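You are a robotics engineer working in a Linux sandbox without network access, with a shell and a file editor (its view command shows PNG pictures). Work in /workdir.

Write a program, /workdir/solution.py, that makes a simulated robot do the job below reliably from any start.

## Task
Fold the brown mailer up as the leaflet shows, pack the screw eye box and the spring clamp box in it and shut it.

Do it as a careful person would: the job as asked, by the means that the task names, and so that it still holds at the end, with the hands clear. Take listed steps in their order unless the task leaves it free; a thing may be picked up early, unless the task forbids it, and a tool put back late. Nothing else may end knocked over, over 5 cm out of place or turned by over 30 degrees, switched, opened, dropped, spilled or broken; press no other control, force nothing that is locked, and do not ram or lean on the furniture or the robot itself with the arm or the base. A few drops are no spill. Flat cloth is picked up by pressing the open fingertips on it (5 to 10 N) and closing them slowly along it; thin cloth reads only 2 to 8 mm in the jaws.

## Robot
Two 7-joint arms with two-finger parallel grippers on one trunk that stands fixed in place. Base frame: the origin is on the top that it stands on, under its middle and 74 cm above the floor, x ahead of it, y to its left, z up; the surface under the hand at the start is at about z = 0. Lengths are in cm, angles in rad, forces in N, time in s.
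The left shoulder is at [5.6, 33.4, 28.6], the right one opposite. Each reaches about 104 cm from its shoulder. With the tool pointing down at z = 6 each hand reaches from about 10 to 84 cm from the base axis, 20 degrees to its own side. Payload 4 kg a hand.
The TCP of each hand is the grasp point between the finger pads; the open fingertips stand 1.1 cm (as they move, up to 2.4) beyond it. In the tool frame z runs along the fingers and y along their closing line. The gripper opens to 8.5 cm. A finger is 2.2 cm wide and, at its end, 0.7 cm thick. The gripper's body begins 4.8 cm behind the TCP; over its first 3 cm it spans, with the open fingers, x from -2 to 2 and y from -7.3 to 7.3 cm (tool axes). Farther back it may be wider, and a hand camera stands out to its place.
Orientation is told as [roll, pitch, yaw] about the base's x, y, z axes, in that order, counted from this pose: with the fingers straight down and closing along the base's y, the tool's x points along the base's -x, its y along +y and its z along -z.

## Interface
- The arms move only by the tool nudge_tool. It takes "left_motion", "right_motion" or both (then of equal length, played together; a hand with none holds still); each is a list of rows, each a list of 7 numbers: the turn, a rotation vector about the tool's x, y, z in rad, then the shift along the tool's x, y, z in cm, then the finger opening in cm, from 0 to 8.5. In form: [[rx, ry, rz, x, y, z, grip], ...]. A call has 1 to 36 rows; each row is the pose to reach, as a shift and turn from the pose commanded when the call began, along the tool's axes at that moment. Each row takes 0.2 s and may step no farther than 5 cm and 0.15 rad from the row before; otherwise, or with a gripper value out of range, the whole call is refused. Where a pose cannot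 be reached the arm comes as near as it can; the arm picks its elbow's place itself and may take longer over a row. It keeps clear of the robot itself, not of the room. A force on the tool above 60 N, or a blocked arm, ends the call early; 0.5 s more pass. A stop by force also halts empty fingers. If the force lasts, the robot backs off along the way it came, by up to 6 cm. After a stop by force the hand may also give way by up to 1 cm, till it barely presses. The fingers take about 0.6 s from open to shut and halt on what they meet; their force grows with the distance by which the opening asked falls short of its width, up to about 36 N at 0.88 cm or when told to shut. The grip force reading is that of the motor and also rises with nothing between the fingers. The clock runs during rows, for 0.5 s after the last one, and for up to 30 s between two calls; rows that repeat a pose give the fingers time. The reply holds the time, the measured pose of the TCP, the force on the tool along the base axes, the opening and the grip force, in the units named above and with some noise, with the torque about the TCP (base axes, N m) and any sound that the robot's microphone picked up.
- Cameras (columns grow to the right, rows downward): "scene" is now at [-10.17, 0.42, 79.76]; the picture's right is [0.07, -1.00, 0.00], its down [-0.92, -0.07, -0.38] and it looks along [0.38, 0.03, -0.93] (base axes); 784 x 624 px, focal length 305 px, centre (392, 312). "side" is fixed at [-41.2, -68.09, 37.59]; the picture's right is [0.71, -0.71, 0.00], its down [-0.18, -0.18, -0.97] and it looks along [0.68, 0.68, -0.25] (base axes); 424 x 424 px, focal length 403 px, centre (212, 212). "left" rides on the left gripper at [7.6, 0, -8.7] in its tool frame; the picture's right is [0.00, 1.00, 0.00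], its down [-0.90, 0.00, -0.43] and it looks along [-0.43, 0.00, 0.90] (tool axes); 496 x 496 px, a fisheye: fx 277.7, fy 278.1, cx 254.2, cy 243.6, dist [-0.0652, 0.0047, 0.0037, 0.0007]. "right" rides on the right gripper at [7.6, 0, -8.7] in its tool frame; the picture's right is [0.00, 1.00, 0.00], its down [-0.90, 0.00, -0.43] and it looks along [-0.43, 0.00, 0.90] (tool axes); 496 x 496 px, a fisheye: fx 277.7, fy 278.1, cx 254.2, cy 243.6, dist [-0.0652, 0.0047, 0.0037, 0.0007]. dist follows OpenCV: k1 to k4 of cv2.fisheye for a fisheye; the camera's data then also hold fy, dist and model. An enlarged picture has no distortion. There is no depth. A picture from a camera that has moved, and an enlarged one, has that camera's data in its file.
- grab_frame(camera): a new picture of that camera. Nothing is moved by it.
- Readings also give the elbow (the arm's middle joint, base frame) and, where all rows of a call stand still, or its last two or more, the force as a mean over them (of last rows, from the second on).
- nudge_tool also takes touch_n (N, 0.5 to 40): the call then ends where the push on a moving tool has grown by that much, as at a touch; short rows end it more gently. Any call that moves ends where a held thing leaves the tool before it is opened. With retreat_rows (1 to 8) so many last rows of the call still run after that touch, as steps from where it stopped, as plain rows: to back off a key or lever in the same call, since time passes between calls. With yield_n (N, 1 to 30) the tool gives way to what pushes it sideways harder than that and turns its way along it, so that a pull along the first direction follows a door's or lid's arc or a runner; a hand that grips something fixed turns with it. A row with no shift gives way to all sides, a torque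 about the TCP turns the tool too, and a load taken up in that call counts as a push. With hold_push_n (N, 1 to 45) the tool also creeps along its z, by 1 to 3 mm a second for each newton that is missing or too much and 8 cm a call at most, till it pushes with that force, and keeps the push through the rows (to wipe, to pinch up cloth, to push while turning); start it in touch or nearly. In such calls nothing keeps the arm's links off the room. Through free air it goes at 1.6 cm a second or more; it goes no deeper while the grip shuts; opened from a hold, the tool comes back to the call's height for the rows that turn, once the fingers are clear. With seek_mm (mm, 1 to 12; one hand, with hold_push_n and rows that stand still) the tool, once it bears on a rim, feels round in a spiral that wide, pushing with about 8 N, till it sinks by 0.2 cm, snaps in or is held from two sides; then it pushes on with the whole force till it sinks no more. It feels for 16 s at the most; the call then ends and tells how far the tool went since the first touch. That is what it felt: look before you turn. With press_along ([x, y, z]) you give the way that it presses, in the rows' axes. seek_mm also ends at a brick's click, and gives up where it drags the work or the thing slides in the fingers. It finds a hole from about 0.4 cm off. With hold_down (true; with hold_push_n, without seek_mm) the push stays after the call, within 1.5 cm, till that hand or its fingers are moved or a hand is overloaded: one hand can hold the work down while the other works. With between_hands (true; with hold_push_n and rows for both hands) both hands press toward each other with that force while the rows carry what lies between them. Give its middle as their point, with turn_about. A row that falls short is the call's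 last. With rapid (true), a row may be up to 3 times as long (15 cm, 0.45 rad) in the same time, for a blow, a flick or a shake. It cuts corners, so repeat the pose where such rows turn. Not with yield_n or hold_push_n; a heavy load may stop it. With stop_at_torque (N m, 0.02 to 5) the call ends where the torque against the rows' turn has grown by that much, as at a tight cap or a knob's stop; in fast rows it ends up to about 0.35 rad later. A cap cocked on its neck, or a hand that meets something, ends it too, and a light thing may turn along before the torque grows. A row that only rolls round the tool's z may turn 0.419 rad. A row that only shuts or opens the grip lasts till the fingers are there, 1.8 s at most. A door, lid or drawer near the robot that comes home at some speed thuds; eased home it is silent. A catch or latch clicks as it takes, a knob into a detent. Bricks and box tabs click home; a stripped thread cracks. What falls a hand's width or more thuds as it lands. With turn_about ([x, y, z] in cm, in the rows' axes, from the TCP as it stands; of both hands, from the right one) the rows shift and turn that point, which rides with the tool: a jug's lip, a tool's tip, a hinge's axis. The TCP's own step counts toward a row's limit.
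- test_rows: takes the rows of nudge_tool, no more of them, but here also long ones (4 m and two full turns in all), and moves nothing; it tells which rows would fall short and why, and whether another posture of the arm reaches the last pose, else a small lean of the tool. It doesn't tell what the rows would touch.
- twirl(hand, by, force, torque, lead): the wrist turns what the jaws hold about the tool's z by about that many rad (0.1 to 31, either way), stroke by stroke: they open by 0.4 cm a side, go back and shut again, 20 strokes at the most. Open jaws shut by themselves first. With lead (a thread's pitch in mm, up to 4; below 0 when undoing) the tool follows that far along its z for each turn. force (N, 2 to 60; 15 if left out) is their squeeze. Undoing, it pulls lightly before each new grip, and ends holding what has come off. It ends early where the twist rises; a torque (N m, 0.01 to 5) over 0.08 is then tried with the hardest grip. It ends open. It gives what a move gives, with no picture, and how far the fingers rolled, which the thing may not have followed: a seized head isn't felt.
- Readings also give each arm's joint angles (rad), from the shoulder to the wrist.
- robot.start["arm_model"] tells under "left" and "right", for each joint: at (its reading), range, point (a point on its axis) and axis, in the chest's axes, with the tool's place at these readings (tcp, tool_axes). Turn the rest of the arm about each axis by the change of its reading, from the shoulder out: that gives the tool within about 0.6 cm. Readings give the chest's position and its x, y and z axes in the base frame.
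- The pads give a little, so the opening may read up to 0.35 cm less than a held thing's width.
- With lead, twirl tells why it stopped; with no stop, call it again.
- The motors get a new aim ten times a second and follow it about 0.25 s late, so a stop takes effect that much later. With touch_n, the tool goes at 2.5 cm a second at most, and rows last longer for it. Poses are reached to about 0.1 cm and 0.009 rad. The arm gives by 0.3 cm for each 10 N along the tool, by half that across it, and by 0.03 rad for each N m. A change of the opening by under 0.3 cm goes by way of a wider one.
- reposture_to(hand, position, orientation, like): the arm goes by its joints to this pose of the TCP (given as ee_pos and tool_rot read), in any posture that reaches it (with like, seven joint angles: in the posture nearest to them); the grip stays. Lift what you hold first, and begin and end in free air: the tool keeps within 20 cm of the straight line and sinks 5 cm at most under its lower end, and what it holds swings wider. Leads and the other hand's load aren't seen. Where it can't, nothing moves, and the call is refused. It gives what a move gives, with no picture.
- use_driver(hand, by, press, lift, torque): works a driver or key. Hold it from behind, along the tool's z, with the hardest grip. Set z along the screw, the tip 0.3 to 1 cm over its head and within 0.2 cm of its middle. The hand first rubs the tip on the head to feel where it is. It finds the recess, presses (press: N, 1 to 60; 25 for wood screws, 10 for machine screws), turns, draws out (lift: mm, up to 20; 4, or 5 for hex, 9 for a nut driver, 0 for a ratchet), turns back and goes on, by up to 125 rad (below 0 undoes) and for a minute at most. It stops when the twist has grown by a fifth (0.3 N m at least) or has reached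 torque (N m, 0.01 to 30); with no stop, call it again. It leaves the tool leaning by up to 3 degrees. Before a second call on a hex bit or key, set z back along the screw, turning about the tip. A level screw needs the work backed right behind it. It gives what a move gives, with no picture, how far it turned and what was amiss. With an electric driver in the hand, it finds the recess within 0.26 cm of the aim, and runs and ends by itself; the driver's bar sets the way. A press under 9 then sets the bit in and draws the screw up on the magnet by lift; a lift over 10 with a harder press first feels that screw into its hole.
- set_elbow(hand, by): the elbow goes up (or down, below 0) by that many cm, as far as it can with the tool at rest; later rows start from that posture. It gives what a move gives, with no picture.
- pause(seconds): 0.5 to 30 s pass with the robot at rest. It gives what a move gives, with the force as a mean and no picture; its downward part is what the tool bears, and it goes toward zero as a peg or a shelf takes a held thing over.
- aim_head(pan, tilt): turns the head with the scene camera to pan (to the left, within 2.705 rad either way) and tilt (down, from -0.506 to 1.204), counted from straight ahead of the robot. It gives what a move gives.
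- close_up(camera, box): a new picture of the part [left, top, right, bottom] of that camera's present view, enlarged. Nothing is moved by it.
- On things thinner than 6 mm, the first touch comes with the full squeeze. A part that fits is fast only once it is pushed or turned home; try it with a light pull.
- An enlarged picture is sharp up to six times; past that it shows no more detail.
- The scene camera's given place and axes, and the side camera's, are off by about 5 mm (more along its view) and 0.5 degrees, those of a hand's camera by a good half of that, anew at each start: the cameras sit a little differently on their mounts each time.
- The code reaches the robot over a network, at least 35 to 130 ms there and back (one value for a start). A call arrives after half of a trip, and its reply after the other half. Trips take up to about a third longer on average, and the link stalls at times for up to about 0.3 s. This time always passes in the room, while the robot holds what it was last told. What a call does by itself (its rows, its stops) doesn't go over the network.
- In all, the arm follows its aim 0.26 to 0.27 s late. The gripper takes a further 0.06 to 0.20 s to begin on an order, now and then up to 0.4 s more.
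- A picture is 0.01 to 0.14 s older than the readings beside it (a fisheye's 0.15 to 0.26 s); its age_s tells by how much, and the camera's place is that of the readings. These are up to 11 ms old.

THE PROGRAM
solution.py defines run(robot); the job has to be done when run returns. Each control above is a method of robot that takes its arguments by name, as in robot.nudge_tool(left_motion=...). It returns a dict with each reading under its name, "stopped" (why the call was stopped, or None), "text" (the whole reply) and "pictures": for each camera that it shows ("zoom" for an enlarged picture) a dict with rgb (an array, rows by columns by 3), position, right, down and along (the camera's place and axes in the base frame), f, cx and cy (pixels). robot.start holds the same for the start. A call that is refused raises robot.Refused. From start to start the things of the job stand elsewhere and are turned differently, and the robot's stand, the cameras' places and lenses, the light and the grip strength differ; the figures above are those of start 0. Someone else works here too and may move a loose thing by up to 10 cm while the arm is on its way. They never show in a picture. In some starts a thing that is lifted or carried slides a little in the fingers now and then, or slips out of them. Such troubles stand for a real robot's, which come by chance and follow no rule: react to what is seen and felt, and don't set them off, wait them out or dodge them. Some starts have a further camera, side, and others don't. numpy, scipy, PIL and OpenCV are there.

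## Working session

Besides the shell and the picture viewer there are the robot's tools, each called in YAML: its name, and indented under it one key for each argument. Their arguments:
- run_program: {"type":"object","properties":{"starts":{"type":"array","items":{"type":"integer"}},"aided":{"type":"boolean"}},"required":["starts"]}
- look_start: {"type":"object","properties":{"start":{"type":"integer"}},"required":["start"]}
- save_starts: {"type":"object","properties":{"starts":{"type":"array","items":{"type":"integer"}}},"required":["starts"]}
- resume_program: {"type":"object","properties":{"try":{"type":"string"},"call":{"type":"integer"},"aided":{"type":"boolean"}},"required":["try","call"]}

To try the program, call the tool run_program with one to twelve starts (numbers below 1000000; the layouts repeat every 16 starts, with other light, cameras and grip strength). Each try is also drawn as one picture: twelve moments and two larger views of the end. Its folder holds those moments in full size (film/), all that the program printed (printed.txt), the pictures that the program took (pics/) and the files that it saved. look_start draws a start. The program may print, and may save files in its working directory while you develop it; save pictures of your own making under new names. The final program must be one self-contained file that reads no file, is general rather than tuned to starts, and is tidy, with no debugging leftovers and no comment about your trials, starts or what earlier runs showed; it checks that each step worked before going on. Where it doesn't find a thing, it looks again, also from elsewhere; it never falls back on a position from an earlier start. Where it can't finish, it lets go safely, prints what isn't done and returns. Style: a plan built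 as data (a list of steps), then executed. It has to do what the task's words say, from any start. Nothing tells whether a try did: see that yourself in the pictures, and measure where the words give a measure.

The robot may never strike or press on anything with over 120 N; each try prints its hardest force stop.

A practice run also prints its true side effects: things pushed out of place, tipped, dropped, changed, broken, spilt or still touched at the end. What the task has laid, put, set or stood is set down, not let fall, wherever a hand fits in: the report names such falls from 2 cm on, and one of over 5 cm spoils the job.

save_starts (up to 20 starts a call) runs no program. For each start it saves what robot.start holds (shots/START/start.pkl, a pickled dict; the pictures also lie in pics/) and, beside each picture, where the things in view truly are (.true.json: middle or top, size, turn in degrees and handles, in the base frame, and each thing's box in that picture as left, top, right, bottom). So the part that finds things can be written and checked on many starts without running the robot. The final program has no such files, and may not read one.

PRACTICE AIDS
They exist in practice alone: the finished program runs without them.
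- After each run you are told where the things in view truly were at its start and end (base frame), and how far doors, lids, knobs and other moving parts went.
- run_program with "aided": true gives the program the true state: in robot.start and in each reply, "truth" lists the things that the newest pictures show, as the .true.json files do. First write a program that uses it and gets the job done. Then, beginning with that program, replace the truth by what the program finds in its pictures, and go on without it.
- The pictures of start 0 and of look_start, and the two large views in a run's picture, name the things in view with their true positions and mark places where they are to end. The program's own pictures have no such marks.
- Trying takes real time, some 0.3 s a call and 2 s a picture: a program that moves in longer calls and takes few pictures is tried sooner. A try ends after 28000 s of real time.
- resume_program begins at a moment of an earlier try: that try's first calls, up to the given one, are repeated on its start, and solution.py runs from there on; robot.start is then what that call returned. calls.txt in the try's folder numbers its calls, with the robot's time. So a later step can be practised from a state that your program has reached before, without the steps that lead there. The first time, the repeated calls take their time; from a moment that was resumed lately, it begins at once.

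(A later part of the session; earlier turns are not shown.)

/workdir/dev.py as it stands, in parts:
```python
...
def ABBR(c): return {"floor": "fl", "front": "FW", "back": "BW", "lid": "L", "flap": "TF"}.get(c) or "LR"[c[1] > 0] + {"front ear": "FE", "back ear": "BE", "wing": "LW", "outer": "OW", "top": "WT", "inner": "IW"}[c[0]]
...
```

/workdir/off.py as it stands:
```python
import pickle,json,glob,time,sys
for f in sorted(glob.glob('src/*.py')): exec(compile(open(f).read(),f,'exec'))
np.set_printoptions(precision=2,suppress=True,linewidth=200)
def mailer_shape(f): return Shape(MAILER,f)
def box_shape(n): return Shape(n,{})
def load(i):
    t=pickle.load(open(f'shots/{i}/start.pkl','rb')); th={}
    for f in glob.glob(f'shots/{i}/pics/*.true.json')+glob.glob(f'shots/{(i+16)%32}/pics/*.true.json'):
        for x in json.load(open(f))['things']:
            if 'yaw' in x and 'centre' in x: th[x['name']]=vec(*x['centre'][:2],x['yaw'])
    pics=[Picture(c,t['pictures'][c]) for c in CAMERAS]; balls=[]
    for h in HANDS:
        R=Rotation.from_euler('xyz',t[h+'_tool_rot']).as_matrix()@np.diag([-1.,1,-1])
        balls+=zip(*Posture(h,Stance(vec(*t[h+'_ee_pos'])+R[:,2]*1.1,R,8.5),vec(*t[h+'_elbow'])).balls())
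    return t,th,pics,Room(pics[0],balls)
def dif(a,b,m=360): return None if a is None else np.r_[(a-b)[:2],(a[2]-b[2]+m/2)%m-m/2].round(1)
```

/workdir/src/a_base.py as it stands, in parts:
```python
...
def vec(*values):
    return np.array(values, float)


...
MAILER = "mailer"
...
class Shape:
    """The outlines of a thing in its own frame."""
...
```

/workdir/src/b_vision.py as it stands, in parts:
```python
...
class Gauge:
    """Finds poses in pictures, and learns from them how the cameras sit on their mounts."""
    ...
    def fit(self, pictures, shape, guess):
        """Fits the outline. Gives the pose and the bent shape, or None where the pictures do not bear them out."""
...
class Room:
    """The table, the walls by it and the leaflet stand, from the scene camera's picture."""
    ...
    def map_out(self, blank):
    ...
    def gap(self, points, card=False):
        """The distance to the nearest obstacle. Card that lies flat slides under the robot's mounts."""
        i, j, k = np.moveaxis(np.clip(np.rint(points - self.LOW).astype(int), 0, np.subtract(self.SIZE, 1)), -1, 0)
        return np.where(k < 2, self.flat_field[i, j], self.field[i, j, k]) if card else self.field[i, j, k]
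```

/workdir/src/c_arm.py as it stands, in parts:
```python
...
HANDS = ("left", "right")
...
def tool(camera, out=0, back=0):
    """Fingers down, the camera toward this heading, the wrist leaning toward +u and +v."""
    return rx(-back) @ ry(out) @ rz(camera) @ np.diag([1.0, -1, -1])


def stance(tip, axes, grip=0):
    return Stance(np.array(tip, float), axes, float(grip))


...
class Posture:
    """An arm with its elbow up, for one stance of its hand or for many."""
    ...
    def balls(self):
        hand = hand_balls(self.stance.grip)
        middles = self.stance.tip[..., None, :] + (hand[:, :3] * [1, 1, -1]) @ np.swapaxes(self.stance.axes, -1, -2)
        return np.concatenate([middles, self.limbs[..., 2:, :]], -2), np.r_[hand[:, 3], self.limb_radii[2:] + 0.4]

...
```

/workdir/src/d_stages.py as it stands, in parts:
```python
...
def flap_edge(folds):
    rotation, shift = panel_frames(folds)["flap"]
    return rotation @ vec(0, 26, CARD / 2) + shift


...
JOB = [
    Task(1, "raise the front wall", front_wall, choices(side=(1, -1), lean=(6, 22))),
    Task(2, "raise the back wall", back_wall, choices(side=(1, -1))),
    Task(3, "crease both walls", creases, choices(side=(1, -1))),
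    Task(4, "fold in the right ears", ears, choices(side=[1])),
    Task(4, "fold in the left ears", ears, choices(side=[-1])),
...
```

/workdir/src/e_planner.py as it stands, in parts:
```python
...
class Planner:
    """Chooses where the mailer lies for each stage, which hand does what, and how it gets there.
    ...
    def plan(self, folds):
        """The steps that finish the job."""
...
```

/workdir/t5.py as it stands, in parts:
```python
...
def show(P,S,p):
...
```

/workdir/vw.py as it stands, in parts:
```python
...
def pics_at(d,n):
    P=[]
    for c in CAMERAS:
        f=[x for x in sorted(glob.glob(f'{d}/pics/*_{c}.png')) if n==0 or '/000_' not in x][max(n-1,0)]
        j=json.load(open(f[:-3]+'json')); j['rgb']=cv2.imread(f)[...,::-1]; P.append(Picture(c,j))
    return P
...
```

View /workdir/runs/066_start47/film.png

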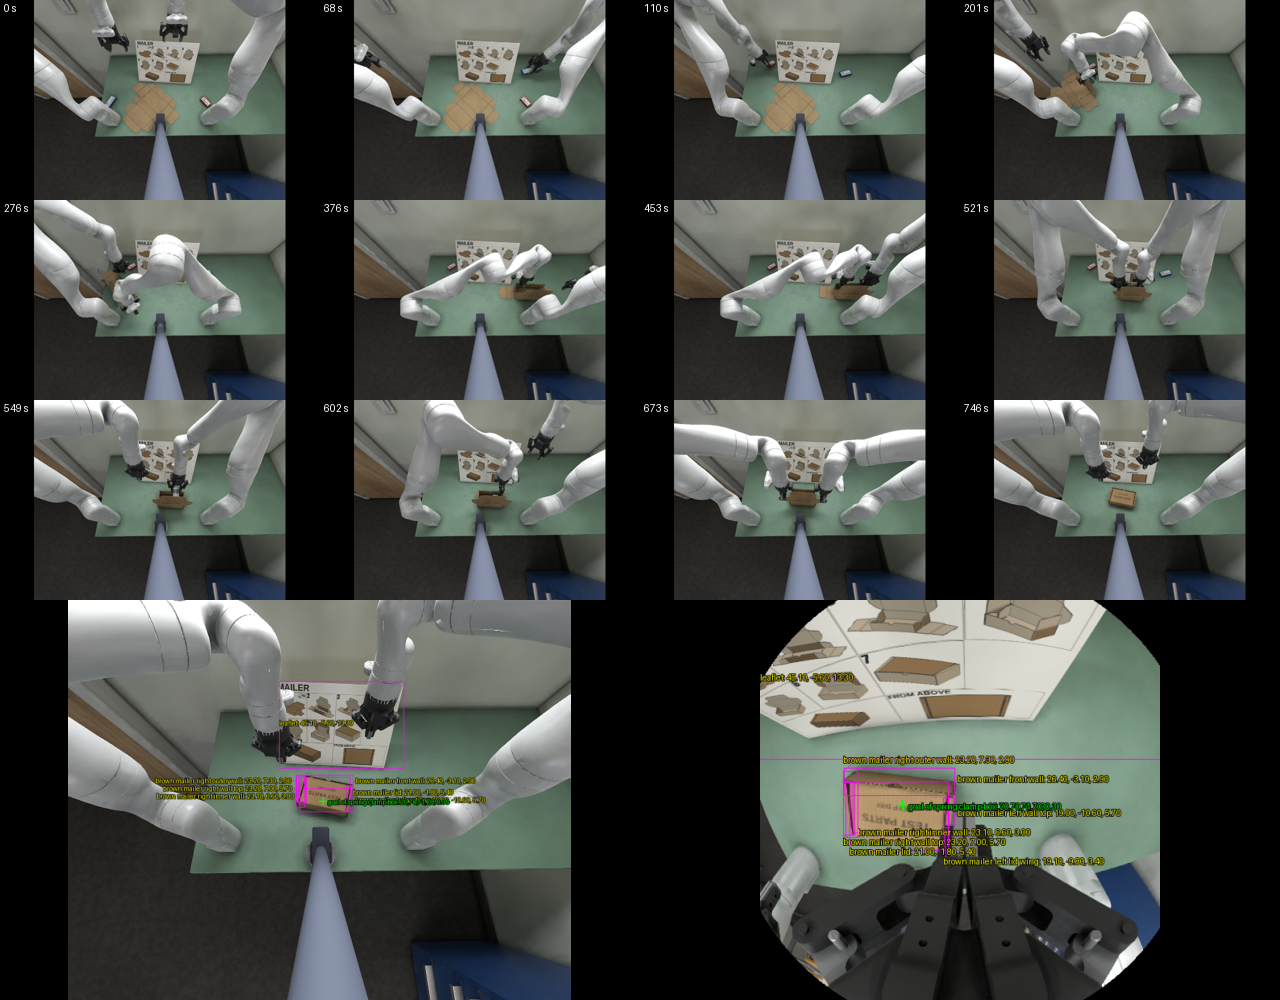

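```bash
cd /workdir && cat > rp.py <<'E'
# python3 rp.py runs/X/stateN.pkl [x y yaw]: plans from a saved state
exec(open('off.py').read()); import faulthandler; faulthandler.dump_traceback_later(100,exit=True)
exec(open('t5.py').read().split("exec(open('off.py').read())")[1].split("if __name__")[0])
def state(f):
    S=pickle.load(open(f,'rb')); r=Room.__new__(Room); r.cells=np.moveaxis(np.indices(r.SIZE,np.float32),0,-1)+r.LOW.astype(np.float32)
    r.sides,r.walls,r.stand=S['room']; r.find_stand=lambda b:None; r.map_out(None); return S,r
if __name__=='__main__':
    S,r=state(sys.argv[1])
    if len(sys.argv)>2: S['poses'][MAILER]=vec(*map(float,sys.argv[2:5]))
    print(S['poses']); P=Planner(r,S['poses'],[t for t in JOB if t.name in S['tasks']]); t=time.time(); print(show(P,P.plan(S['folds']),S['poses'][MAILER]),time.time()-t)
E
(ulimit -v 3000000; python3 rp.py runs/066_start32/state152.pkl 2>&1 | tail -12 | cut -c1-400); python3 qq.py 066_start32 149 156; grep -a " drag " runs/066_start32/log.txt | cut -c1-60; grep -ac " press " runs/066_start32/log.txt
```

```text
{None: array([0., 0., 0.]), 'mailer': array([  15.42,    4.75, -220.46]), 'screw eye box': array([ 29.28,  31.08, -78.87]), 'spring clamp box': array([ 51.4 , -29.33, -39.22])}
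Rspr DRAG(19,4,-220) R- fron >>>(23,-23,129) L+ >>(31,-31,99) back[Rnear-11.0,Rroom-1.3,Lj70.8] R- >(31,-39,79) crea[Rroom0.5] R- >>(27,-31,19) ears[Lfar-7.8,Lroom-5.8,Rnear-4.8] >(27,-31,29) L+ >(31,-31,39) ears[Rnear-15.7,Rroom-7.2,Lfar-1.6] side[Rnear-7.7,Rroom-7.9,Lfar-1.6] R- >(29,-15,39) side[Lroom-8.7,Rnear-5.5,Rj70.5] >(29,-23,39) Rscr pack[Rnear0.4] Rspr pack L+ flap[Rnear-13.5,Rroom-9.1]
149 nudge l [29.6 -5.1  6.1] j7 -87/-80 drift 5 r [16.9  6.2  6.5] j7 -92/-110 drift 2 gap 1.0/1.8
150 nudge l [35.1 22.8 12.7] j7 -93/-81 drift 1 r [16.8  6.   6.1] j7 -90/-109 drift 2 gap 18.9/18.9
151 nudge l [21.4 14.1 18.1] j7 -89/-81 drift 1 gap 4.7/4.7
152 nudge l [12.8  5.8 18. ] j7 -69/-84 drift 3 gap 2.5/2.5
153 nudge l [12.2  6.2 24.9] j7 -79/-83 drift 1 gap 3.2/3.8
154 nudge r [17.6  5.2 12.1] j7 -90/-108 drift 2 gap 4.8/4.8
155 nudge l [ 2.1 11.6 27.3] j7 -95/-80 drift 7 gap 14.5/14.5
156 nudge r [25.  -0.8 26.3] j7 -102/-104 drift 0 gap 16.9/16.9
#148 t244 drag  err[-0.1 -0.   0.5]  
#152 t252 drag  err[-0.1 -0.   0.5]  
8
```

```bash
cd /workdir && ./ln 066 37 57 67; echo; ./ln 066 37 300 308; echo; ./ln 066 37 380 400 260; python3 qq.py 066_start37 388 396; sed -n '/^388 /,/^396 /p' runs/066_start37/calls.txt
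```

```text
#58 look err[-0.2 0.3 0.4] 345/373,0.00
#59 R[-10.4 17.6 9] g8.5 L[5.3 -5.4 2.7] F[-1 0 2] g0.3 err[-0.3 0.5 -0.6] ROW=3 RWT=4 
#60 R[-10.7 15.7 2.8] g8.5 
#61 R[-10.2 14.5 7.7] g8.5 L[5.3 -5.3 1.6] F[-2 0 5] g0.3 RWT=1 
#62 R[-10.2 -0.9 20.3] g5.0 
#64 R[-10.2 17.4 14] g8.5 
TROUBLE 67 raise the back wall finish "raise the back wall" did not take
#67 finish raise the back wall 364/425,0.00

#302 reach R[1.4 -0 6.8] g6.8 
#305 look err[-0.1 -0.1 -0.2] 90/90,0.00
#306 R[10.1 -1.3 0.5] g6.8 err[8.7 -1.4 0.8] 
#307 R[10.1 -1.3 0.6] g3.2 err[8.7 -1.4 0.8] 
#308 R[10.1 -1.3 4.2] g3.2 err[8.7 -1.4 0.8] 
TROUBLE 308 pack the spring clamp box feel the spring clamp box is not between the fingers
#308 feel R[-2.4 23.3 4.2] g3.2 
#308 take R[10.1 -1.3 4.2] g3.2 gf0 err[8.7 -1.4 0.8] 

#383 reach R[-11 5.5 17.4] g4.5 L[10.6 5.4 17.3] g4.5 
#386 look err[-0 -0 0.2] 312/326,0.00
#387 R[-10.9 5.4 11.4] g0.3 L[10.6 5.6 11.6] g0.3 LLW=-0 
 ! 390 right hand out of reach, approached as far as the arm can: row 4 (row 4: joint 7 at its end (1 is at the shoulder); short by 0.4 cm and 0.157 rad)
 REFUSED 393 nudge_tool row 1 steps farther than a row can; nothing moved
#393 R[-9.5 3.3 11.5] F[0 0 4] g0.3 L[9.2 3.3 11.5] F[2 0 1] g0.3 LLW=59 RLW=68 
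 ! 395 right hand out of reach, approached as far as the arm can: row 5 (row 5: joint 7 at its end (1 is at the shoulder); short by 1.8 cm and 0.0 rad)
 ! 397 right hand out of reach, approached as far as the arm can: row 6 (row 6: joint 6, 7 at its end (1 is at the shoulder); short by 1.8 cm and 0.0 rad)
 ! 398 right hand out of reach, approached as far as the arm can: row 5 (row 5: joint 6, 7 at its end (1 is at the shoulder); short by 0.9 cm and 0.0 rad)
 ! 399 right hand out of reach, approached as far as the arm can: row 6 (row 6: joint 6, 7 at its end (1 is at the shoulder); short by 1.8 cm and 0.0 rad)
TROUBLE 400 tuck in the wings park an arm's way is blocked
#400 park err[-0.1 0.7 -0.8] LLW=32 RLW=35 
TROUBLE 401 tuck in the wings park an arm's way is blocked
388 nudge l [34.2 38.1 14. ] j7 20/6 drift 6 r [21.9 21.7 13.9] j7 175/-163 drift 12 gap 5.1/7.2
390 nudge l [34.3 36.7 13.9] j7 -3/-22 drift 7 r [23.1 21.8 13.9] j7 175/-140 drift 35 gap 5.9/7.8
394 nudge l [34.4 36.6 21. ] j7 -18/-22 drift 2 gap 8.0/8.6
395 nudge r [23.1 21.7 15.6] j7 175/-141 drift 33 gap 7.5/7.9
396 nudge l [34.4 36.7 27.9] j7 -23/-22 drift 0 gap 9.0/9.2
388 641.3 s nudge_tool
389 642.2 s set_elbow
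390 644.4 s nudge_tool
391 645.5 s set_elbow
392 646.9 s set_elbow
393 649.2 s nudge_tool
394 650.8 s nudge_tool
395 652.8 s nudge_tool
396 654.6 s nudge_tool
```

```bash
cd /workdir && python3 - <<'E'
import pickle,glob
for n in (37,39,40,43,35):
    for f in sorted(glob.glob(f'runs/066_start{n}/state*.pkl'),key=lambda f:int(f.split('state')[1][:-4])): 
        print(f.split('state')[1][:-4]+':%d'%pickle.load(open(f,'rb'))['poses']['mailer'][2],end=' ')
    print()
E
cat > fin.py <<'E'
# python3 fin.py RUN "task words" : what the finish looks saw
exec(open('vw.py').read().split("if __name__")[0]); exec([l for l in open('dev.py') if l.startswith('def ABBR')][0])
for d in sorted(glob.glob(f'runs/{sys.argv[1]}_*')):
    for n in re.findall(r'#(\d+) t\d+ finish '+sys.argv[2],open(d+'/log.txt').read()):
        try: L=pickle.load(open(f'{d}/look{n}.pkl','rb'))
        except FileNotFoundError: continue
        g=Gauge(); g.errors,g.spread=L['errors'],L['spread']; f=g.fit(pics_at(d,L['k']),Shape(MAILER,L['folds']),L['last'])
        print(d[9:],n,f and [f"{ABBR(c)} {L['folds'].get(c,0):.0f}>{a:.0f}/{L['T'].get(ABBR(c),np.nan):.0f}" for c,a in f[1].folds.items() if ABBR(c) in sys.argv[3:]],f and flap_edge(f[1].folds)[2].round(1))
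E
python3 fin.py 066 "raise the back" fl BW L TF; python3 fin.py 066 "fold the flap" BW L TF
```

```text
12:101 52:101 54:121 67:121 81:122 83:132 96:132 98:102 133:103 139:103 141:112 163:113 167:22 176:23 201:23 223:23 230:-147 241:-145 263:-146 267:-207 281:-207 299:-206 308:-206 322:-207 339:-206 347:-206 350:-287 372:-286 375:-307 
25:151 70:151 72:181 88:181 114:181 120:181 122:151 144:151 153:151 156:71 184:71 204:71 206:91 217:91 219:91 243:91 245:91 256:91 275:91 283:91 298:91 304:91 306:101 327:101 329:91 348:91 372:94 
39:-186 69:-189 71:-169 87:-168 113:-169 121:-169 126:-299 154:-298 157:-229 166:-229 192:-228 194:-229 215:-229 224:-229 227:-279 251:-279 253:-279 266:-279 282:-279 297:-279 318:-279 327:-277 329:-299 351:-298 358:-279 380:-278 402:-284 
15:159 59:159 61:189 72:188 88:188 102:190 104:200 117:199 144:199 152:199 159:60 186:59 190:150 201:149 224:149 245:149 254:149 257:90 281:90 283:90 293:90 313:90 325:90 343:89 352:90 354:70 375:69 377:90 399:89 422:82 
89:-3 112:-4 114:26 127:26 129:36 155:37 161:37 164:106 194:106 197:26 206:26 230:26 232:26 256:26 276:26 283:-143 294:-143 316:-145 318:-143 331:-143 351:-143 363:-143 378:-143 386:-142 390:-263 410:-264 412:-273 434:-275 461:-272 
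start34 122 ['BW 9>9/11', 'fl 0>-1/nan', 'L 1>1/-1', 'TF 0>0/-0'] 3.9
start35 127 ['BW 9>11/10', 'fl 0>-0/nan', 'L 1>-2/-1', 'TF 0>0/0'] 3.7
start36 219 ['BW 9>10/10', 'fl 0>-0/nan', 'L 1>-1/-1', 'TF 0>0/0'] 3.5
start37 67 ['BW -3>2/0', 'fl 0>1/nan', 'L 1>-1/0', 'TF 0>-1/-1'] 0.4
start37 96 ['BW 9>8/8', 'fl 0>-0/nan', 'L 1>-2/-1', 'TF 0>-0/-1'] 2.6
start38 113 ['BW 9>6/7', 'fl 0>-0/nan', 'L 1>-0/-1', 'TF 0>0/0'] 2.4
start39 88 ['BW 9>9/10', 'fl 0>0/nan', 'L 1>-1/-1', 'TF 0>0/-0'] 3.1
start40 87 ['BW 9>10/10', 'fl 0>0/nan', 'L 1>-0/-1', 'TF 0>0/0'] 3.6
start43 88 ['BW -3>-1/0', 'fl 0>-0/nan', 'L 1>1/0', 'TF 0>-1/-0'] 0.0
start43 117 ['BW 9>11/11', 'fl 0>0/nan', 'L 1>-1/-1', 'TF 0>0/-0'] 3.7
start47 120 ['BW 9>12/13', 'fl 0>0/nan', 'L 1>-0/-0', 'TF 0>0/0'] 4.3
start34 371 ['BW 88>90/90', 'L 1>0/-1', 'TF -24>-29/14'] 20.2
start34 400 ['BW 88>90/90', 'L 1>-0/-1', 'TF -24>-24/13'] 20.3
start34 430 ['BW 88>89/90', 'L 1>0/-1', 'TF -24>-23/14'] 20.4
start34 460 ['BW 88>89/90', 'L 1>1/-1', 'TF -24>-25/13'] 20.3
start34 489 ['BW 88>89/90', 'L 1>-1/-1', 'TF -24>-28/15'] 20.1
start35 410 ['BW 88>90/89', 'L 1>-1/-1', 'TF 12>14/14'] 20.6
start36 481 ['BW 88>87/89', 'L 1>2/-1', 'TF 12>15/14'] 20.6
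start37 372 ['BW 88>88/89', 'L 1>1/-0', 'TF 12>15/15'] 20.6
start38 376 ['BW 88>90/90', 'L 1>-1/-1', 'TF 12>12/14'] 20.7
start39 327 ['BW 88>89/90', 'L 1>0/-1', 'TF 12>17/16'] 20.6
start40 351 ['BW 88>88/90', 'L 1>1/-1', 'TF 60>60/14'] 18.5
start43 375 ['BW 88>90/90', 'L 1>-0/-1', 'TF 12>12/13'] 20.7
start47 393 ['BW 88>89/90', 'L 1>-0/-1', 'TF 24>24/14'] 20.4
```

```bash
cd /workdir && ./ln 066 39 20 44; ./ln 066 40 22 39; echo; ./ln 066 35 228 290
```

```text
#21 press L[17.1 -1.8 0.5] F[1 1 7] g4.1 R[-14.4 2.1 0.5] F[0 2 7] g4.1 
#25 drag err[-0.3 0.2 -0.5] 
#31 reach R[-2.2 3.2 4] g6.5 L[2.2 -9.8 4.2] g3.5 
#34 look err[-0.2 0.3 -0.6] 348/378,0.01
#35 R[-2 3.3 1.6] g6.5 L[2.2 -9.6 0.9] g3.5 
TROUBLE 44 raise the front wall press a hand found nothing to press on
#44 press R[-1.9 2.7 0.5] F[2 3 38] g6.8 
#22 reach L[13.9 2.5 3.9] g4.0 R[-7 -5.7 4] g4.0 
#24 press L[14 2.4 0.3] F[1 0 5] g4.0 R[-6.9 -5.9 0.5] F[1 1 6] g4.0 
#30 reach L[10.6 -1.8 4.2] g4.0 R[-17.4 -1.8 3.9] g4.0 
TROUBLE 39 raise the front wall press a hand found nothing to press on
#39 press L[10.4 -2.1 0.6] F[1 0 5] g4.0 R[-17.5 -1.9 -0.9] F[0 0 4] g4.0 LIW=-4 LOW=-12 LWT=-8 
#39 drag err[-0 0.1 -0.2] 

#230 finish fold in the right ears 312/328,0.00
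#232 carry err[0.1 -0 0.6] 
#233 reach L[16.3 10.2 11.9] 
#236 look err[0.1 0.1 0.4] 361/388,0.00
#237 L[22.6 0.2 6.6] BW=92 
#238 L[21.7 -0.2 2.4] R[-5.7 -5.4 3.6] g0.3 FW=83 
#239 L[20.8 -0.2 3] 
#240 L[19.4 -0.2 3.3] F[2 0 0] R[-5.5 -5.5 1.4] F[-2 1 0] g0.3 FW=89 RIW=10 ROW=19 RWT=11 
#241 L[10.8 -0 9.3] RIW=6 ROW=84 RWT=7 
 ! 242 stopped in row 14 (left hand): the force on the tool passed its limit at 64 N (the readings are from after the stop); the commanded pose is now the measured one
TROUBLE 242 roll in the right wall an arm stopped short (stopped in row 14 (left hand): the force on the tool passed its limit at 64 N (the readings are from after the stop); the commanded pose is now
#242 L[10.1 -0.8 4.2] F[-3 0 13] g2.1 BW=90 RIW=1 ROW=74 RWT=36 
 seen/true ROW 65/46 RWT 0/33
#252 reach R[-5.3 -6.7 8.9] g7.5 ROW=46 
 seen/true ROW 70/46 RWT -11/33
#255 look err[0.1 0.2 0.4] 344/405,0.01
#256 R[-5.6 -5.4 1.5] g0.3 
#256 take R[-5.6 -5.4 1.5] g0.3 gf35 
#257 reach L[16.5 9.9 12.2] 
 seen/true ROW 61/46 RWT 0/33
#260 look err[0.1 0.2 0.4] 286/332,0.01
#261 L[22.4 0.1 6.4] 
#262 L[21.8 0.1 2.5] R[-5.8 -5.4 3.6] g0.3 FW=84 
#263 L[20.5 0.2 3] 
#264 L[19.2 0 3.3] R[-5.6 -5.4 1.5] g0.3 FW=90 
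#265 L[10.7 -0.2 9.5] ROW=70 RWT=38 
#266 L[9 -0.7 1.4] F[1 1 11] g0.9 RBE=90 RIW=109 ROW=90 RWT=71 
#267 L[9 -0.7 2.7] F[1 3 3] g1.0 RIW=104 RWT=76 
#268 L[9 -0.5 1] F[3 0 -1] g1.0 RIW=100 
#269 L[8.9 0.8 6.9] 
 ! 270 heard: click, click
#272 press L[8.7 0.8 6] F[-2 1 17] RIW=96 RWT=83 
#273 L[9 0.8 9] 
#273 listen 
#276 finish roll in the right wall 286/310,0.00
#283 carry err[-0.3 0.1 0.5] 
#284 R[-5.6 -7.2 9] g5.0 
#290 reach R[5.3 -6.9 9] g7.5 
```

```bash
cd /workdir && for s in 34 35 36 37 38 39 40 43 47; do for n in $(grep -a "finish raise the back" runs/066_start$s/log.txt | sed -E 's/#([0-9]+).*/\1/'); do echo "$s $(./ln 066 $s $((n-9)) $((n-5)) | sed -E 's/ [LR]\[-?5\.[0-9] -5[^]]*\]//; s/ g[0-9.]+//g; s/#[0-9]+//; s/ [LR]?[OIW][WT]=[-0-9]+//g' | tr -d '\n')"; done; done; python3 - <<'E'
exec(open('rp.py').read().split("if __name__=='__main__':\n")[0])
for d in sorted(glob.glob('runs/066_*')):
    S,room=state(glob.glob(d+'/state*.pkl')[0]); q=np.loadtxt(d+'/q.txt'); o={}
    for r in q:
        h=HANDS[int(1-r[0])]; axes=Rotation.from_euler("xyz",r[4:7]).as_matrix()@tool(180); b,rad=Posture(h,stance(r[1:4]+axes[:,2]*2.2,axes,4),r[14:17]).balls(); g=room.gap(b)-rad
        if g.min()<1.2: o.setdefault((h[0],int(g.argmin())),[]).append((round(g.min(),1),int(r[-1])))
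    print(d[9:],{k:min(v) for k,v in o.items()}, S['room'][2] if '47' in d else '')
E
```

```text
34  look err[-0.1 0 0.2] 458/498,0.01 R[-10.6 16.8 9] F[0 2 1]  R[-10.3 15.8 2.9] F[-1 4 0]  R[-10.3 14.5 7.7] F[-1 3 0] F[1 -3 4] BW=7 FW=102 L=5  R[-10.3 0.9 20.4] F[0 2 2] err[-0 2.1 -0.8] BW=36 FW=139 LFE=-6 LLW=3 L=11 RFE=-6 
35  look err[0.1 0.1 0.4] 433/463,0.00 L[10.6 16.8 9] R[-6 -5.4 2.8]  L[10.3 15.8 2.9] F[1 3 -1]  L[10.4 14.5 7.7] F[1 2 0] F[-2 -3 2] BW=8 FW=101 L=6  L[10.1 0.8 20.3] F[0 2 1] err[-0 2.1 0.4] BW=35 FW=140 LFE=-7 L=11 RFE=-7 
36  look err[-0 0.1 -0.4] 353/377,0.00 L[10.5 16.9 9] F[-1 2 1]  L[10.3 15.7 2.8] F[2 3 0]  L[10.4 14.5 7.7] F[1 3 -1] F[-1 -2 0] BW=7 FW=102 L=5  L[10.1 0.8 20.3] F[0 2 1] err[-0 2.1 0.6] BW=35 FW=140 LFE=-6 L=10 RFE=-6 
37  look err[-0.2 0.3 0.4] 345/373,0.00 R[-10.4 17.6 9] F[-1 0 2] err[-0.3 0.5 -0.6]  R[-10.7 15.7 2.8]  R[-10.2 14.5 7.7] F[-2 0 5]  R[-10.2 -0.9 20.3] 
37  look err[-0 0.3 -0.4] 423/443,0.00 R[-10.4 17.2 9]  R[-10.5 15.8 2.9] F[-2 3 -1]  R[-10.5 14.6 7.6] F[-3 3 0] F[2 -3 0] err[-0.1 0.6 0.6] BW=8 FW=100 LLW=3 L=6  R[-10.1 1.2 20.1] F[0 2 2] err[0.2 2.4 -1.4] BW=32 FW=140 LFE=-6 L=10 RFE=-6 
38  look err[-0.1 0.1 -0.3] 343/363,0.00 R[-10.4 17.3 9] F[-1 1 2] FW=86  R[-10.7 16.1 2.8] F[-1 5 0] err[-0.5 0.6 -0.3] BW=3 RBE=3  R[-10.6 15.1 7.7] F[-2 3 1] F[2 -4 4] err[-0.3 0.6 -0.3] BW=9 FW=97 L=7  R[-10.1 1.4 20.2] F[0 2 2] err[0.1 2.4 -2.3] BW=30 FW=139 LFE=-8 L=11 RFE=-8 
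39  look err[-0.1 0.5 0.3] 375/403,0.00 R[-10.3 17.6 9] err[-0.3 0.5 -0.7]  R[-10.4 15.8 3] err[-0.3 0.5 -0.7]  R[-10.3 14.9 7.6] err[-0.1 0.7 -0.7] BW=6 FW=102 L=4  R[-10.1 1.3 20.3] F[0 2 2] err[0 2.5 -1.7] BW=34 FW=139 LFE=-6 L=11 RFE=-6 
40  look err[0.1 -0.1 -0.1] 387/416,0.00 R[-10.3 16.9 8.9]  R[-10.5 15.5 2.8] F[-2 2 1]  R[-10.4 14.3 7.7] F[2 -1 2] BW=7 FW=102 L=5  R[-10.1 0.8 20.4] err[0.1 2 -1.1] BW=35 FW=140 LFE=-7 L=11 RFE=-7 
43  look err[0 -0.1 -0.4] 324/361,0.00 R[-10.4 17 9] BW=3 FW=84  R[-10.4 15.2 2.7]  R[-10.1 14.2 7.6] F[1 0 2] BW=0 FW=86  R[-10.1 -1.5 20.3] 
43  look err[0 0.1 -0.3] 341/348,0.00 R[-10.4 16.9 9.1]  R[-10.3 15.9 2.9] F[-2 3 -1]  R[-10.1 14.7 7.8] F[-1 4 -1] F[2 -3 3] BW=8 FW=100 L=6  R[-10.1 1 20.3] F[0 2 2] err[0.1 2.2 -2.3] BW=35 FW=139 LFE=-6 L=11 RFE=-6 
47  look err[-0.1 -0.1 -0.2] 234/283,0.00 L[10.4 16.7 9.1]  L[10.3 15.8 2.9] F[1 3 0]  L[10.2 14.4 7.8] F[2 3 0] F[-2 -3 2] BW=8 FW=102 L=6  L[9.9 0.4 20.2] F[-1 2 1] err[-0.3 1.8 0.8] BW=38 FW=138 LFE=-6 L=11 RFE=-6 
start32 {} 
start34 {('l', 20): (np.float64(0.9), 130)} 
start35 {('r', 20): (np.float64(-2.5), 177)} 
start36 {('r', 1): (np.float64(0.4), 276), ('l', 14): (np.float64(1.0), 522)} 
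start37 {('r', 20): (np.float64(0.8), 164)} 
start38 {('l', 15): (np.float64(-0.4), 71)} 
start39 {} 
start40 {('l', 19): (np.float64(0.1), 95), ('l', 20): (np.float64(0.3), 94)} 
start43 {('r', 15): (np.float64(0.0), 46), ('l', 13): (np.float64(0.3), 126), ('l', 12): (np.float64(0.5), 141)} 
start47 {('r', 15): (np.float64(-0.8), 80)} (array([ 36.16,  -4.43, 267.  ]), np.float64(21.549038931587752))
```

```bash
cd /workdir && python3 - <<'E'
import cv2,glob,numpy as np
F=sorted(glob.glob('runs/066_start47/pics/*_scene.png')); A=cv2.imread(F[0],0); last=None
for f in F:
    B=cv2.imread(f,0); R=[]
    for (x,y) in ((345,165),(440,165),(345,115),(440,115),(395,170)):
        m=cv2.matchTemplate(B[y-8:y+38,x-8:x+48],A[y:y+30,x:x+40],cv2.TM_CCOEFF_NORMED); _,v,_,l=cv2.minMaxLoc(m); R.append((round(v,2),l[0]-8,l[1]-8))
    b=max(R)
    if b[0]>.8 and b[1:]!=last: print(f[-13:],b); last=b[1:]
E
./ln 066 47 50 82 150;  ./ln 066 47 100 160 110 | grep "carry\|finish\|look"
```

```text
000_scene.png (1.0, 0, 0)
016_scene.png (0.82, 6, 0)
031_scene.png (1.0, 0, 0)
051_scene.png (0.83, 3, 0)
061_scene.png (1.0, 0, 0)
382_scene.png (0.98, 4, 1)
412_scene.png (0.84, -3, 0)
443_scene.png (0.96, 4, 1)
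#55 set_down L[37 -7.8 0.6] g6.3 2/6,0.37
#56 L[36.9 -7.8 6.3] g6.3 
#64 reach L[-0.2 -6.1 4] g4.1 R[6.4 13.9 4.2] g4.0 
#67 press L[0.1 -6 0.5] F[-1 -1 5] g4.1 R[7.2 13.7 0.5] F[-1 2 6] g4.0 
#72 drag err[0.3 -0.1 0.1] 
#76 reach R[-1.8 2.9 4] g6.5 L[3.4 -9.6 3.9] g3.5 
#79 look err[0.2 -0 -0.1] 450/470,0.01
#80 R[-1.8 3.1 1.4] g6.5 L[2.6 -9.9 0.9] g3.5 
#103 look err[-0.2 -0.1 -0.1] 277/315,0.01
#111 look err[-0.1 -0.1 -0.2] 234/283,0.00
#120 finish raise the back wall 206/271,0.00
#126 look err[-0.1 -0.2 -0.3] 179/196,0.00
#149 finish crease both walls 141/149,0.01
#155 look err[-0.2 -0 0.6] 249/267,0.00
#158 carry err[-0.3 -0.1 -0.3] 
```

```bash
cd /workdir && wc -l src/*.py && cat src/a_base.py && cat mk
```

```text
  182 src/a_base.py
  280 src/b_vision.py
   97 src/c_arm.py
  387 src/d_stages.py
  240 src/e_planner.py
  193 src/f_motion.py
  333 src/g_job.py
 1712 total
"""Fold a roll-end mailer with two hands, pack two small boxes in it and shut it.

Lengths are in cm and angles in degrees. The mailer's frame has its origin under the middle of
its floor, u along the front wall, v toward the lid and z up. A pose is (x, y, yaw).
"""
import itertools
import re
from collections import namedtuple

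import cv2
import numpy as np
from scipy import ndimage
from scipy.spatial import cKDTree
from scipy.spatial.transform import Rotation


class Trouble(Exception):
    """A step did not have its effect."""


# ---------------------------------------------------------------- geometry

def vec(*values):
    return np.array(values, float)


def sin(a):
    return np.sin(np.radians(a))


def cos(a):
    return np.cos(np.radians(a))


def wrap(a):
    return (a + 180) % 360 - 180


def norm(v):
    return np.linalg.norm(v, axis=-1)


def unit(v):
    return v / np.maximum(norm(v), 1e-9)[..., None]


def dot(a, b):
    return (a * b).sum(-1)


def heading(v):
    return np.degrees(np.arctan2(v[..., 1], v[..., 0]))


def turn(rotvec):
    return Rotation.from_rotvec(rotvec, degrees=True).as_matrix()


def rx(a):
    return turn([a, 0, 0])


def ry(a):
    return turn([0, a, 0])


def rz(a):
    c, s, zero = cos(a), sin(a), np.zeros(np.shape(a))
    return np.stack([c, -s, zero, s, c, zero, zero, zero, zero + 1], -1).reshape(*np.shape(a), 3, 3)


def to_world(pose, points):
    """Points (n, 3) of a thing at one pose (3,) or at many (m, 3)."""
    pose, points = np.asarray(pose, float), np.asarray(points, float)
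    moved = points @ np.swapaxes(rz(pose[..., 2]), -1, -2)
    origin = pose * [1, 1, 0]
    return moved + (origin[:, None] if pose.ndim > 1 else origin)


def to_local(pose, points):
    return (points - pose * [1, 1, 0]) @ rz(pose[2])


def along_outline(corners, pitch, trim=0.0):
    """Points on a closed outline, and the direction of the outline at each."""
    points, directions = [], []
    for a, b in zip(corners, np.roll(corners, -1, 0)):
        length = norm(b - a)
        if length > 2 * trim:
            for s in np.linspace(trim, length - trim, int((length - 2 * trim) / pitch) + 2):
                points.append(a + unit(b - a) * s)
                directions.append(unit(b - a))
    return np.array(points), np.array(directions)


UP = vec(0, 0, 1)

# ---------------------------------------------------------------- the things

CARD = 0.3
Panel = namedtuple("Panel", "parent hinge axis outline")


def rectangle(u0, u1, v0, v1):
    return [(u0, v0), (u1, v0), (u1, v1), (u0, v1)]


def blank_panels():
    """Each panel turns on a crease of the same name. The floor tips up while the lid outweighs it."""
    panels = {
        "floor": Panel("table", (0, 5.4), (-1, 0), rectangle(-9.3, 9.3, -5.4, 5.4)),
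        "front": Panel("floor", (0, -5.4), (-1, 0), rectangle(-9, 9, -10.8, -5.4)),
        "back": Panel("floor", (0, 5.4), (1, 0), rectangle(-9, 9, 5.4, 10.9)),
        "lid": Panel("back", (0, 10.9), (1, 0), rectangle(-8.2, 8.2, 10.9, 21.3)),
        "flap": Panel("lid", (0, 21.3), (1, 0), [(-7.7, 21.3), (7.7, 21.3), (7.7, 24.3), (7.1, 25.4),
                                                 (6, 26), (-6, 26), (-7.1, 25.4), (-7.7, 24.3)]),
    }
    ear = np.array([(9, 5.7), (13.85, 5.7), (13.85, 9.1), (11.4, 10.5), (9, 10.6)])
    wing = [(8.2, 11.1), (9.5, 11.4), (10.5, 12.2), (12.7, 15.5), (12.7, 18.9), (8.2, 20.5)]
    inner = [(15.5, -5.1), (20.6, -4.8), (20.6, -3.8), (20.9, -3.8), (20.9, -1.85), (20.6, -1.85)]
    inner += [(u, -v) for u, v in inner[::-1]]
    for s in (1, -1):
        for name, parent, u, outline in (
                ("front ear", "front", 9, ear * [1, -1]), ("back ear", "back", 9, ear), ("wing", "lid", 8.2, wing),
                ("outer", "floor", 9.3, rectangle(9.3, 14.8, -5.5, 5.5)),
                ("top", ("outer", s), 14.8, rectangle(14.8, 15.5, -5.3, 5.3)), ("inner", ("top", s), 15.5, inner)):
            panels[name, s] = Panel(parent, (s * u, 0), (0, -s), np.array(outline) * [s, 1])
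    return panels


PANELS = blank_panels()
CREASES = list(PANELS)
MAILER = "mailer"
BOXES = {"screw eye box": (9.2, 4.6, 2.0), "spring clamp box": (7.6, 4.2, 1.8)}


def panel_frames(folds):
    """The turn and the shift of each panel, with the creases at these angles."""
    frames = {"table": (np.eye(3), np.zeros(3))}
    for name, own in zip(CREASES, turn([vec(*PANELS[name].axis, 0) * folds.get(name, 0) for name in CREASES])):
        rotation, shift = frames[PANELS[name].parent]
        hinge = vec(*PANELS[name].hinge, CARD / 2)
        frames[name] = rotation @ own, shift + rotation @ (hinge - own @ hinge)
    return frames


def level(outline, z):
    return np.c_[outline, np.full(len(outline), z)]


def face(panel, corners):
    """A panel's name, a coarse outline, and fine outline points with their neighbours ahead and within."""
    points, directions = along_outline(corners, 0.7, 0.5)
    inward = corners.mean(0) - points
    inward = unit(inward - directions * dot(inward, directions)[:, None])
    return panel, along_outline(corners, 1.5)[0], np.array([points, points + directions, points + inward])


def box_faces(length, width, height):
    low, high = (level(rectangle(-length / 2, length / 2, -width / 2, width / 2), z) for z in (0, height))
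    return [face("table", high)] + [face("table", np.array([low[i - 1], low[i], high[i], high[i - 1]])) for i in range(4)]


FACES = {MAILER: [face(name, level(panel.outline, z)) for name, panel in PANELS.items() for z in (0, CARD)],
         **{name: box_faces(*size) for name, size in BOXES.items()}}


class Shape:
    """The outlines of a thing in its own frame."""

    def __init__(self, name, folds, lift=0.0):
        self.name, self.folds = name, folds
        frames = panel_frames(folds)
        parts = [[points @ frames[panel][0].T + frames[panel][1] + lift * UP for points in both]
                 for panel, *both in FACES[name]]
        self.outlines = [outline for outline, _ in parts]
        self.cloud = np.vstack(self.outlines)
        self.edge, ahead, within = np.concatenate([fine for _, fine in parts], 1)
        self.tangent, self.inward = ahead - self.edge, within - self.edge

    def bent(self, folds):
        return Shape(self.name, {**self.folds, **folds})
#!/bin/bash
# ./mk final | ./mk [LAST_RANK] [MAX_TROUBLES] [stateN.pkl to resume from]
if [ "$1" = final ]; then cat src/*.py > solution.py; else (cat src/*.py; echo "LAST_RANK=${1:-10}; MAX_TROUBLES=${2:-1}; STATE='$([ -n "$3" ] && base64 -w0 $3)'"; cat dev.py $X) > solution.py; fi
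python3 -m py_compile solution.py; date +%T
```

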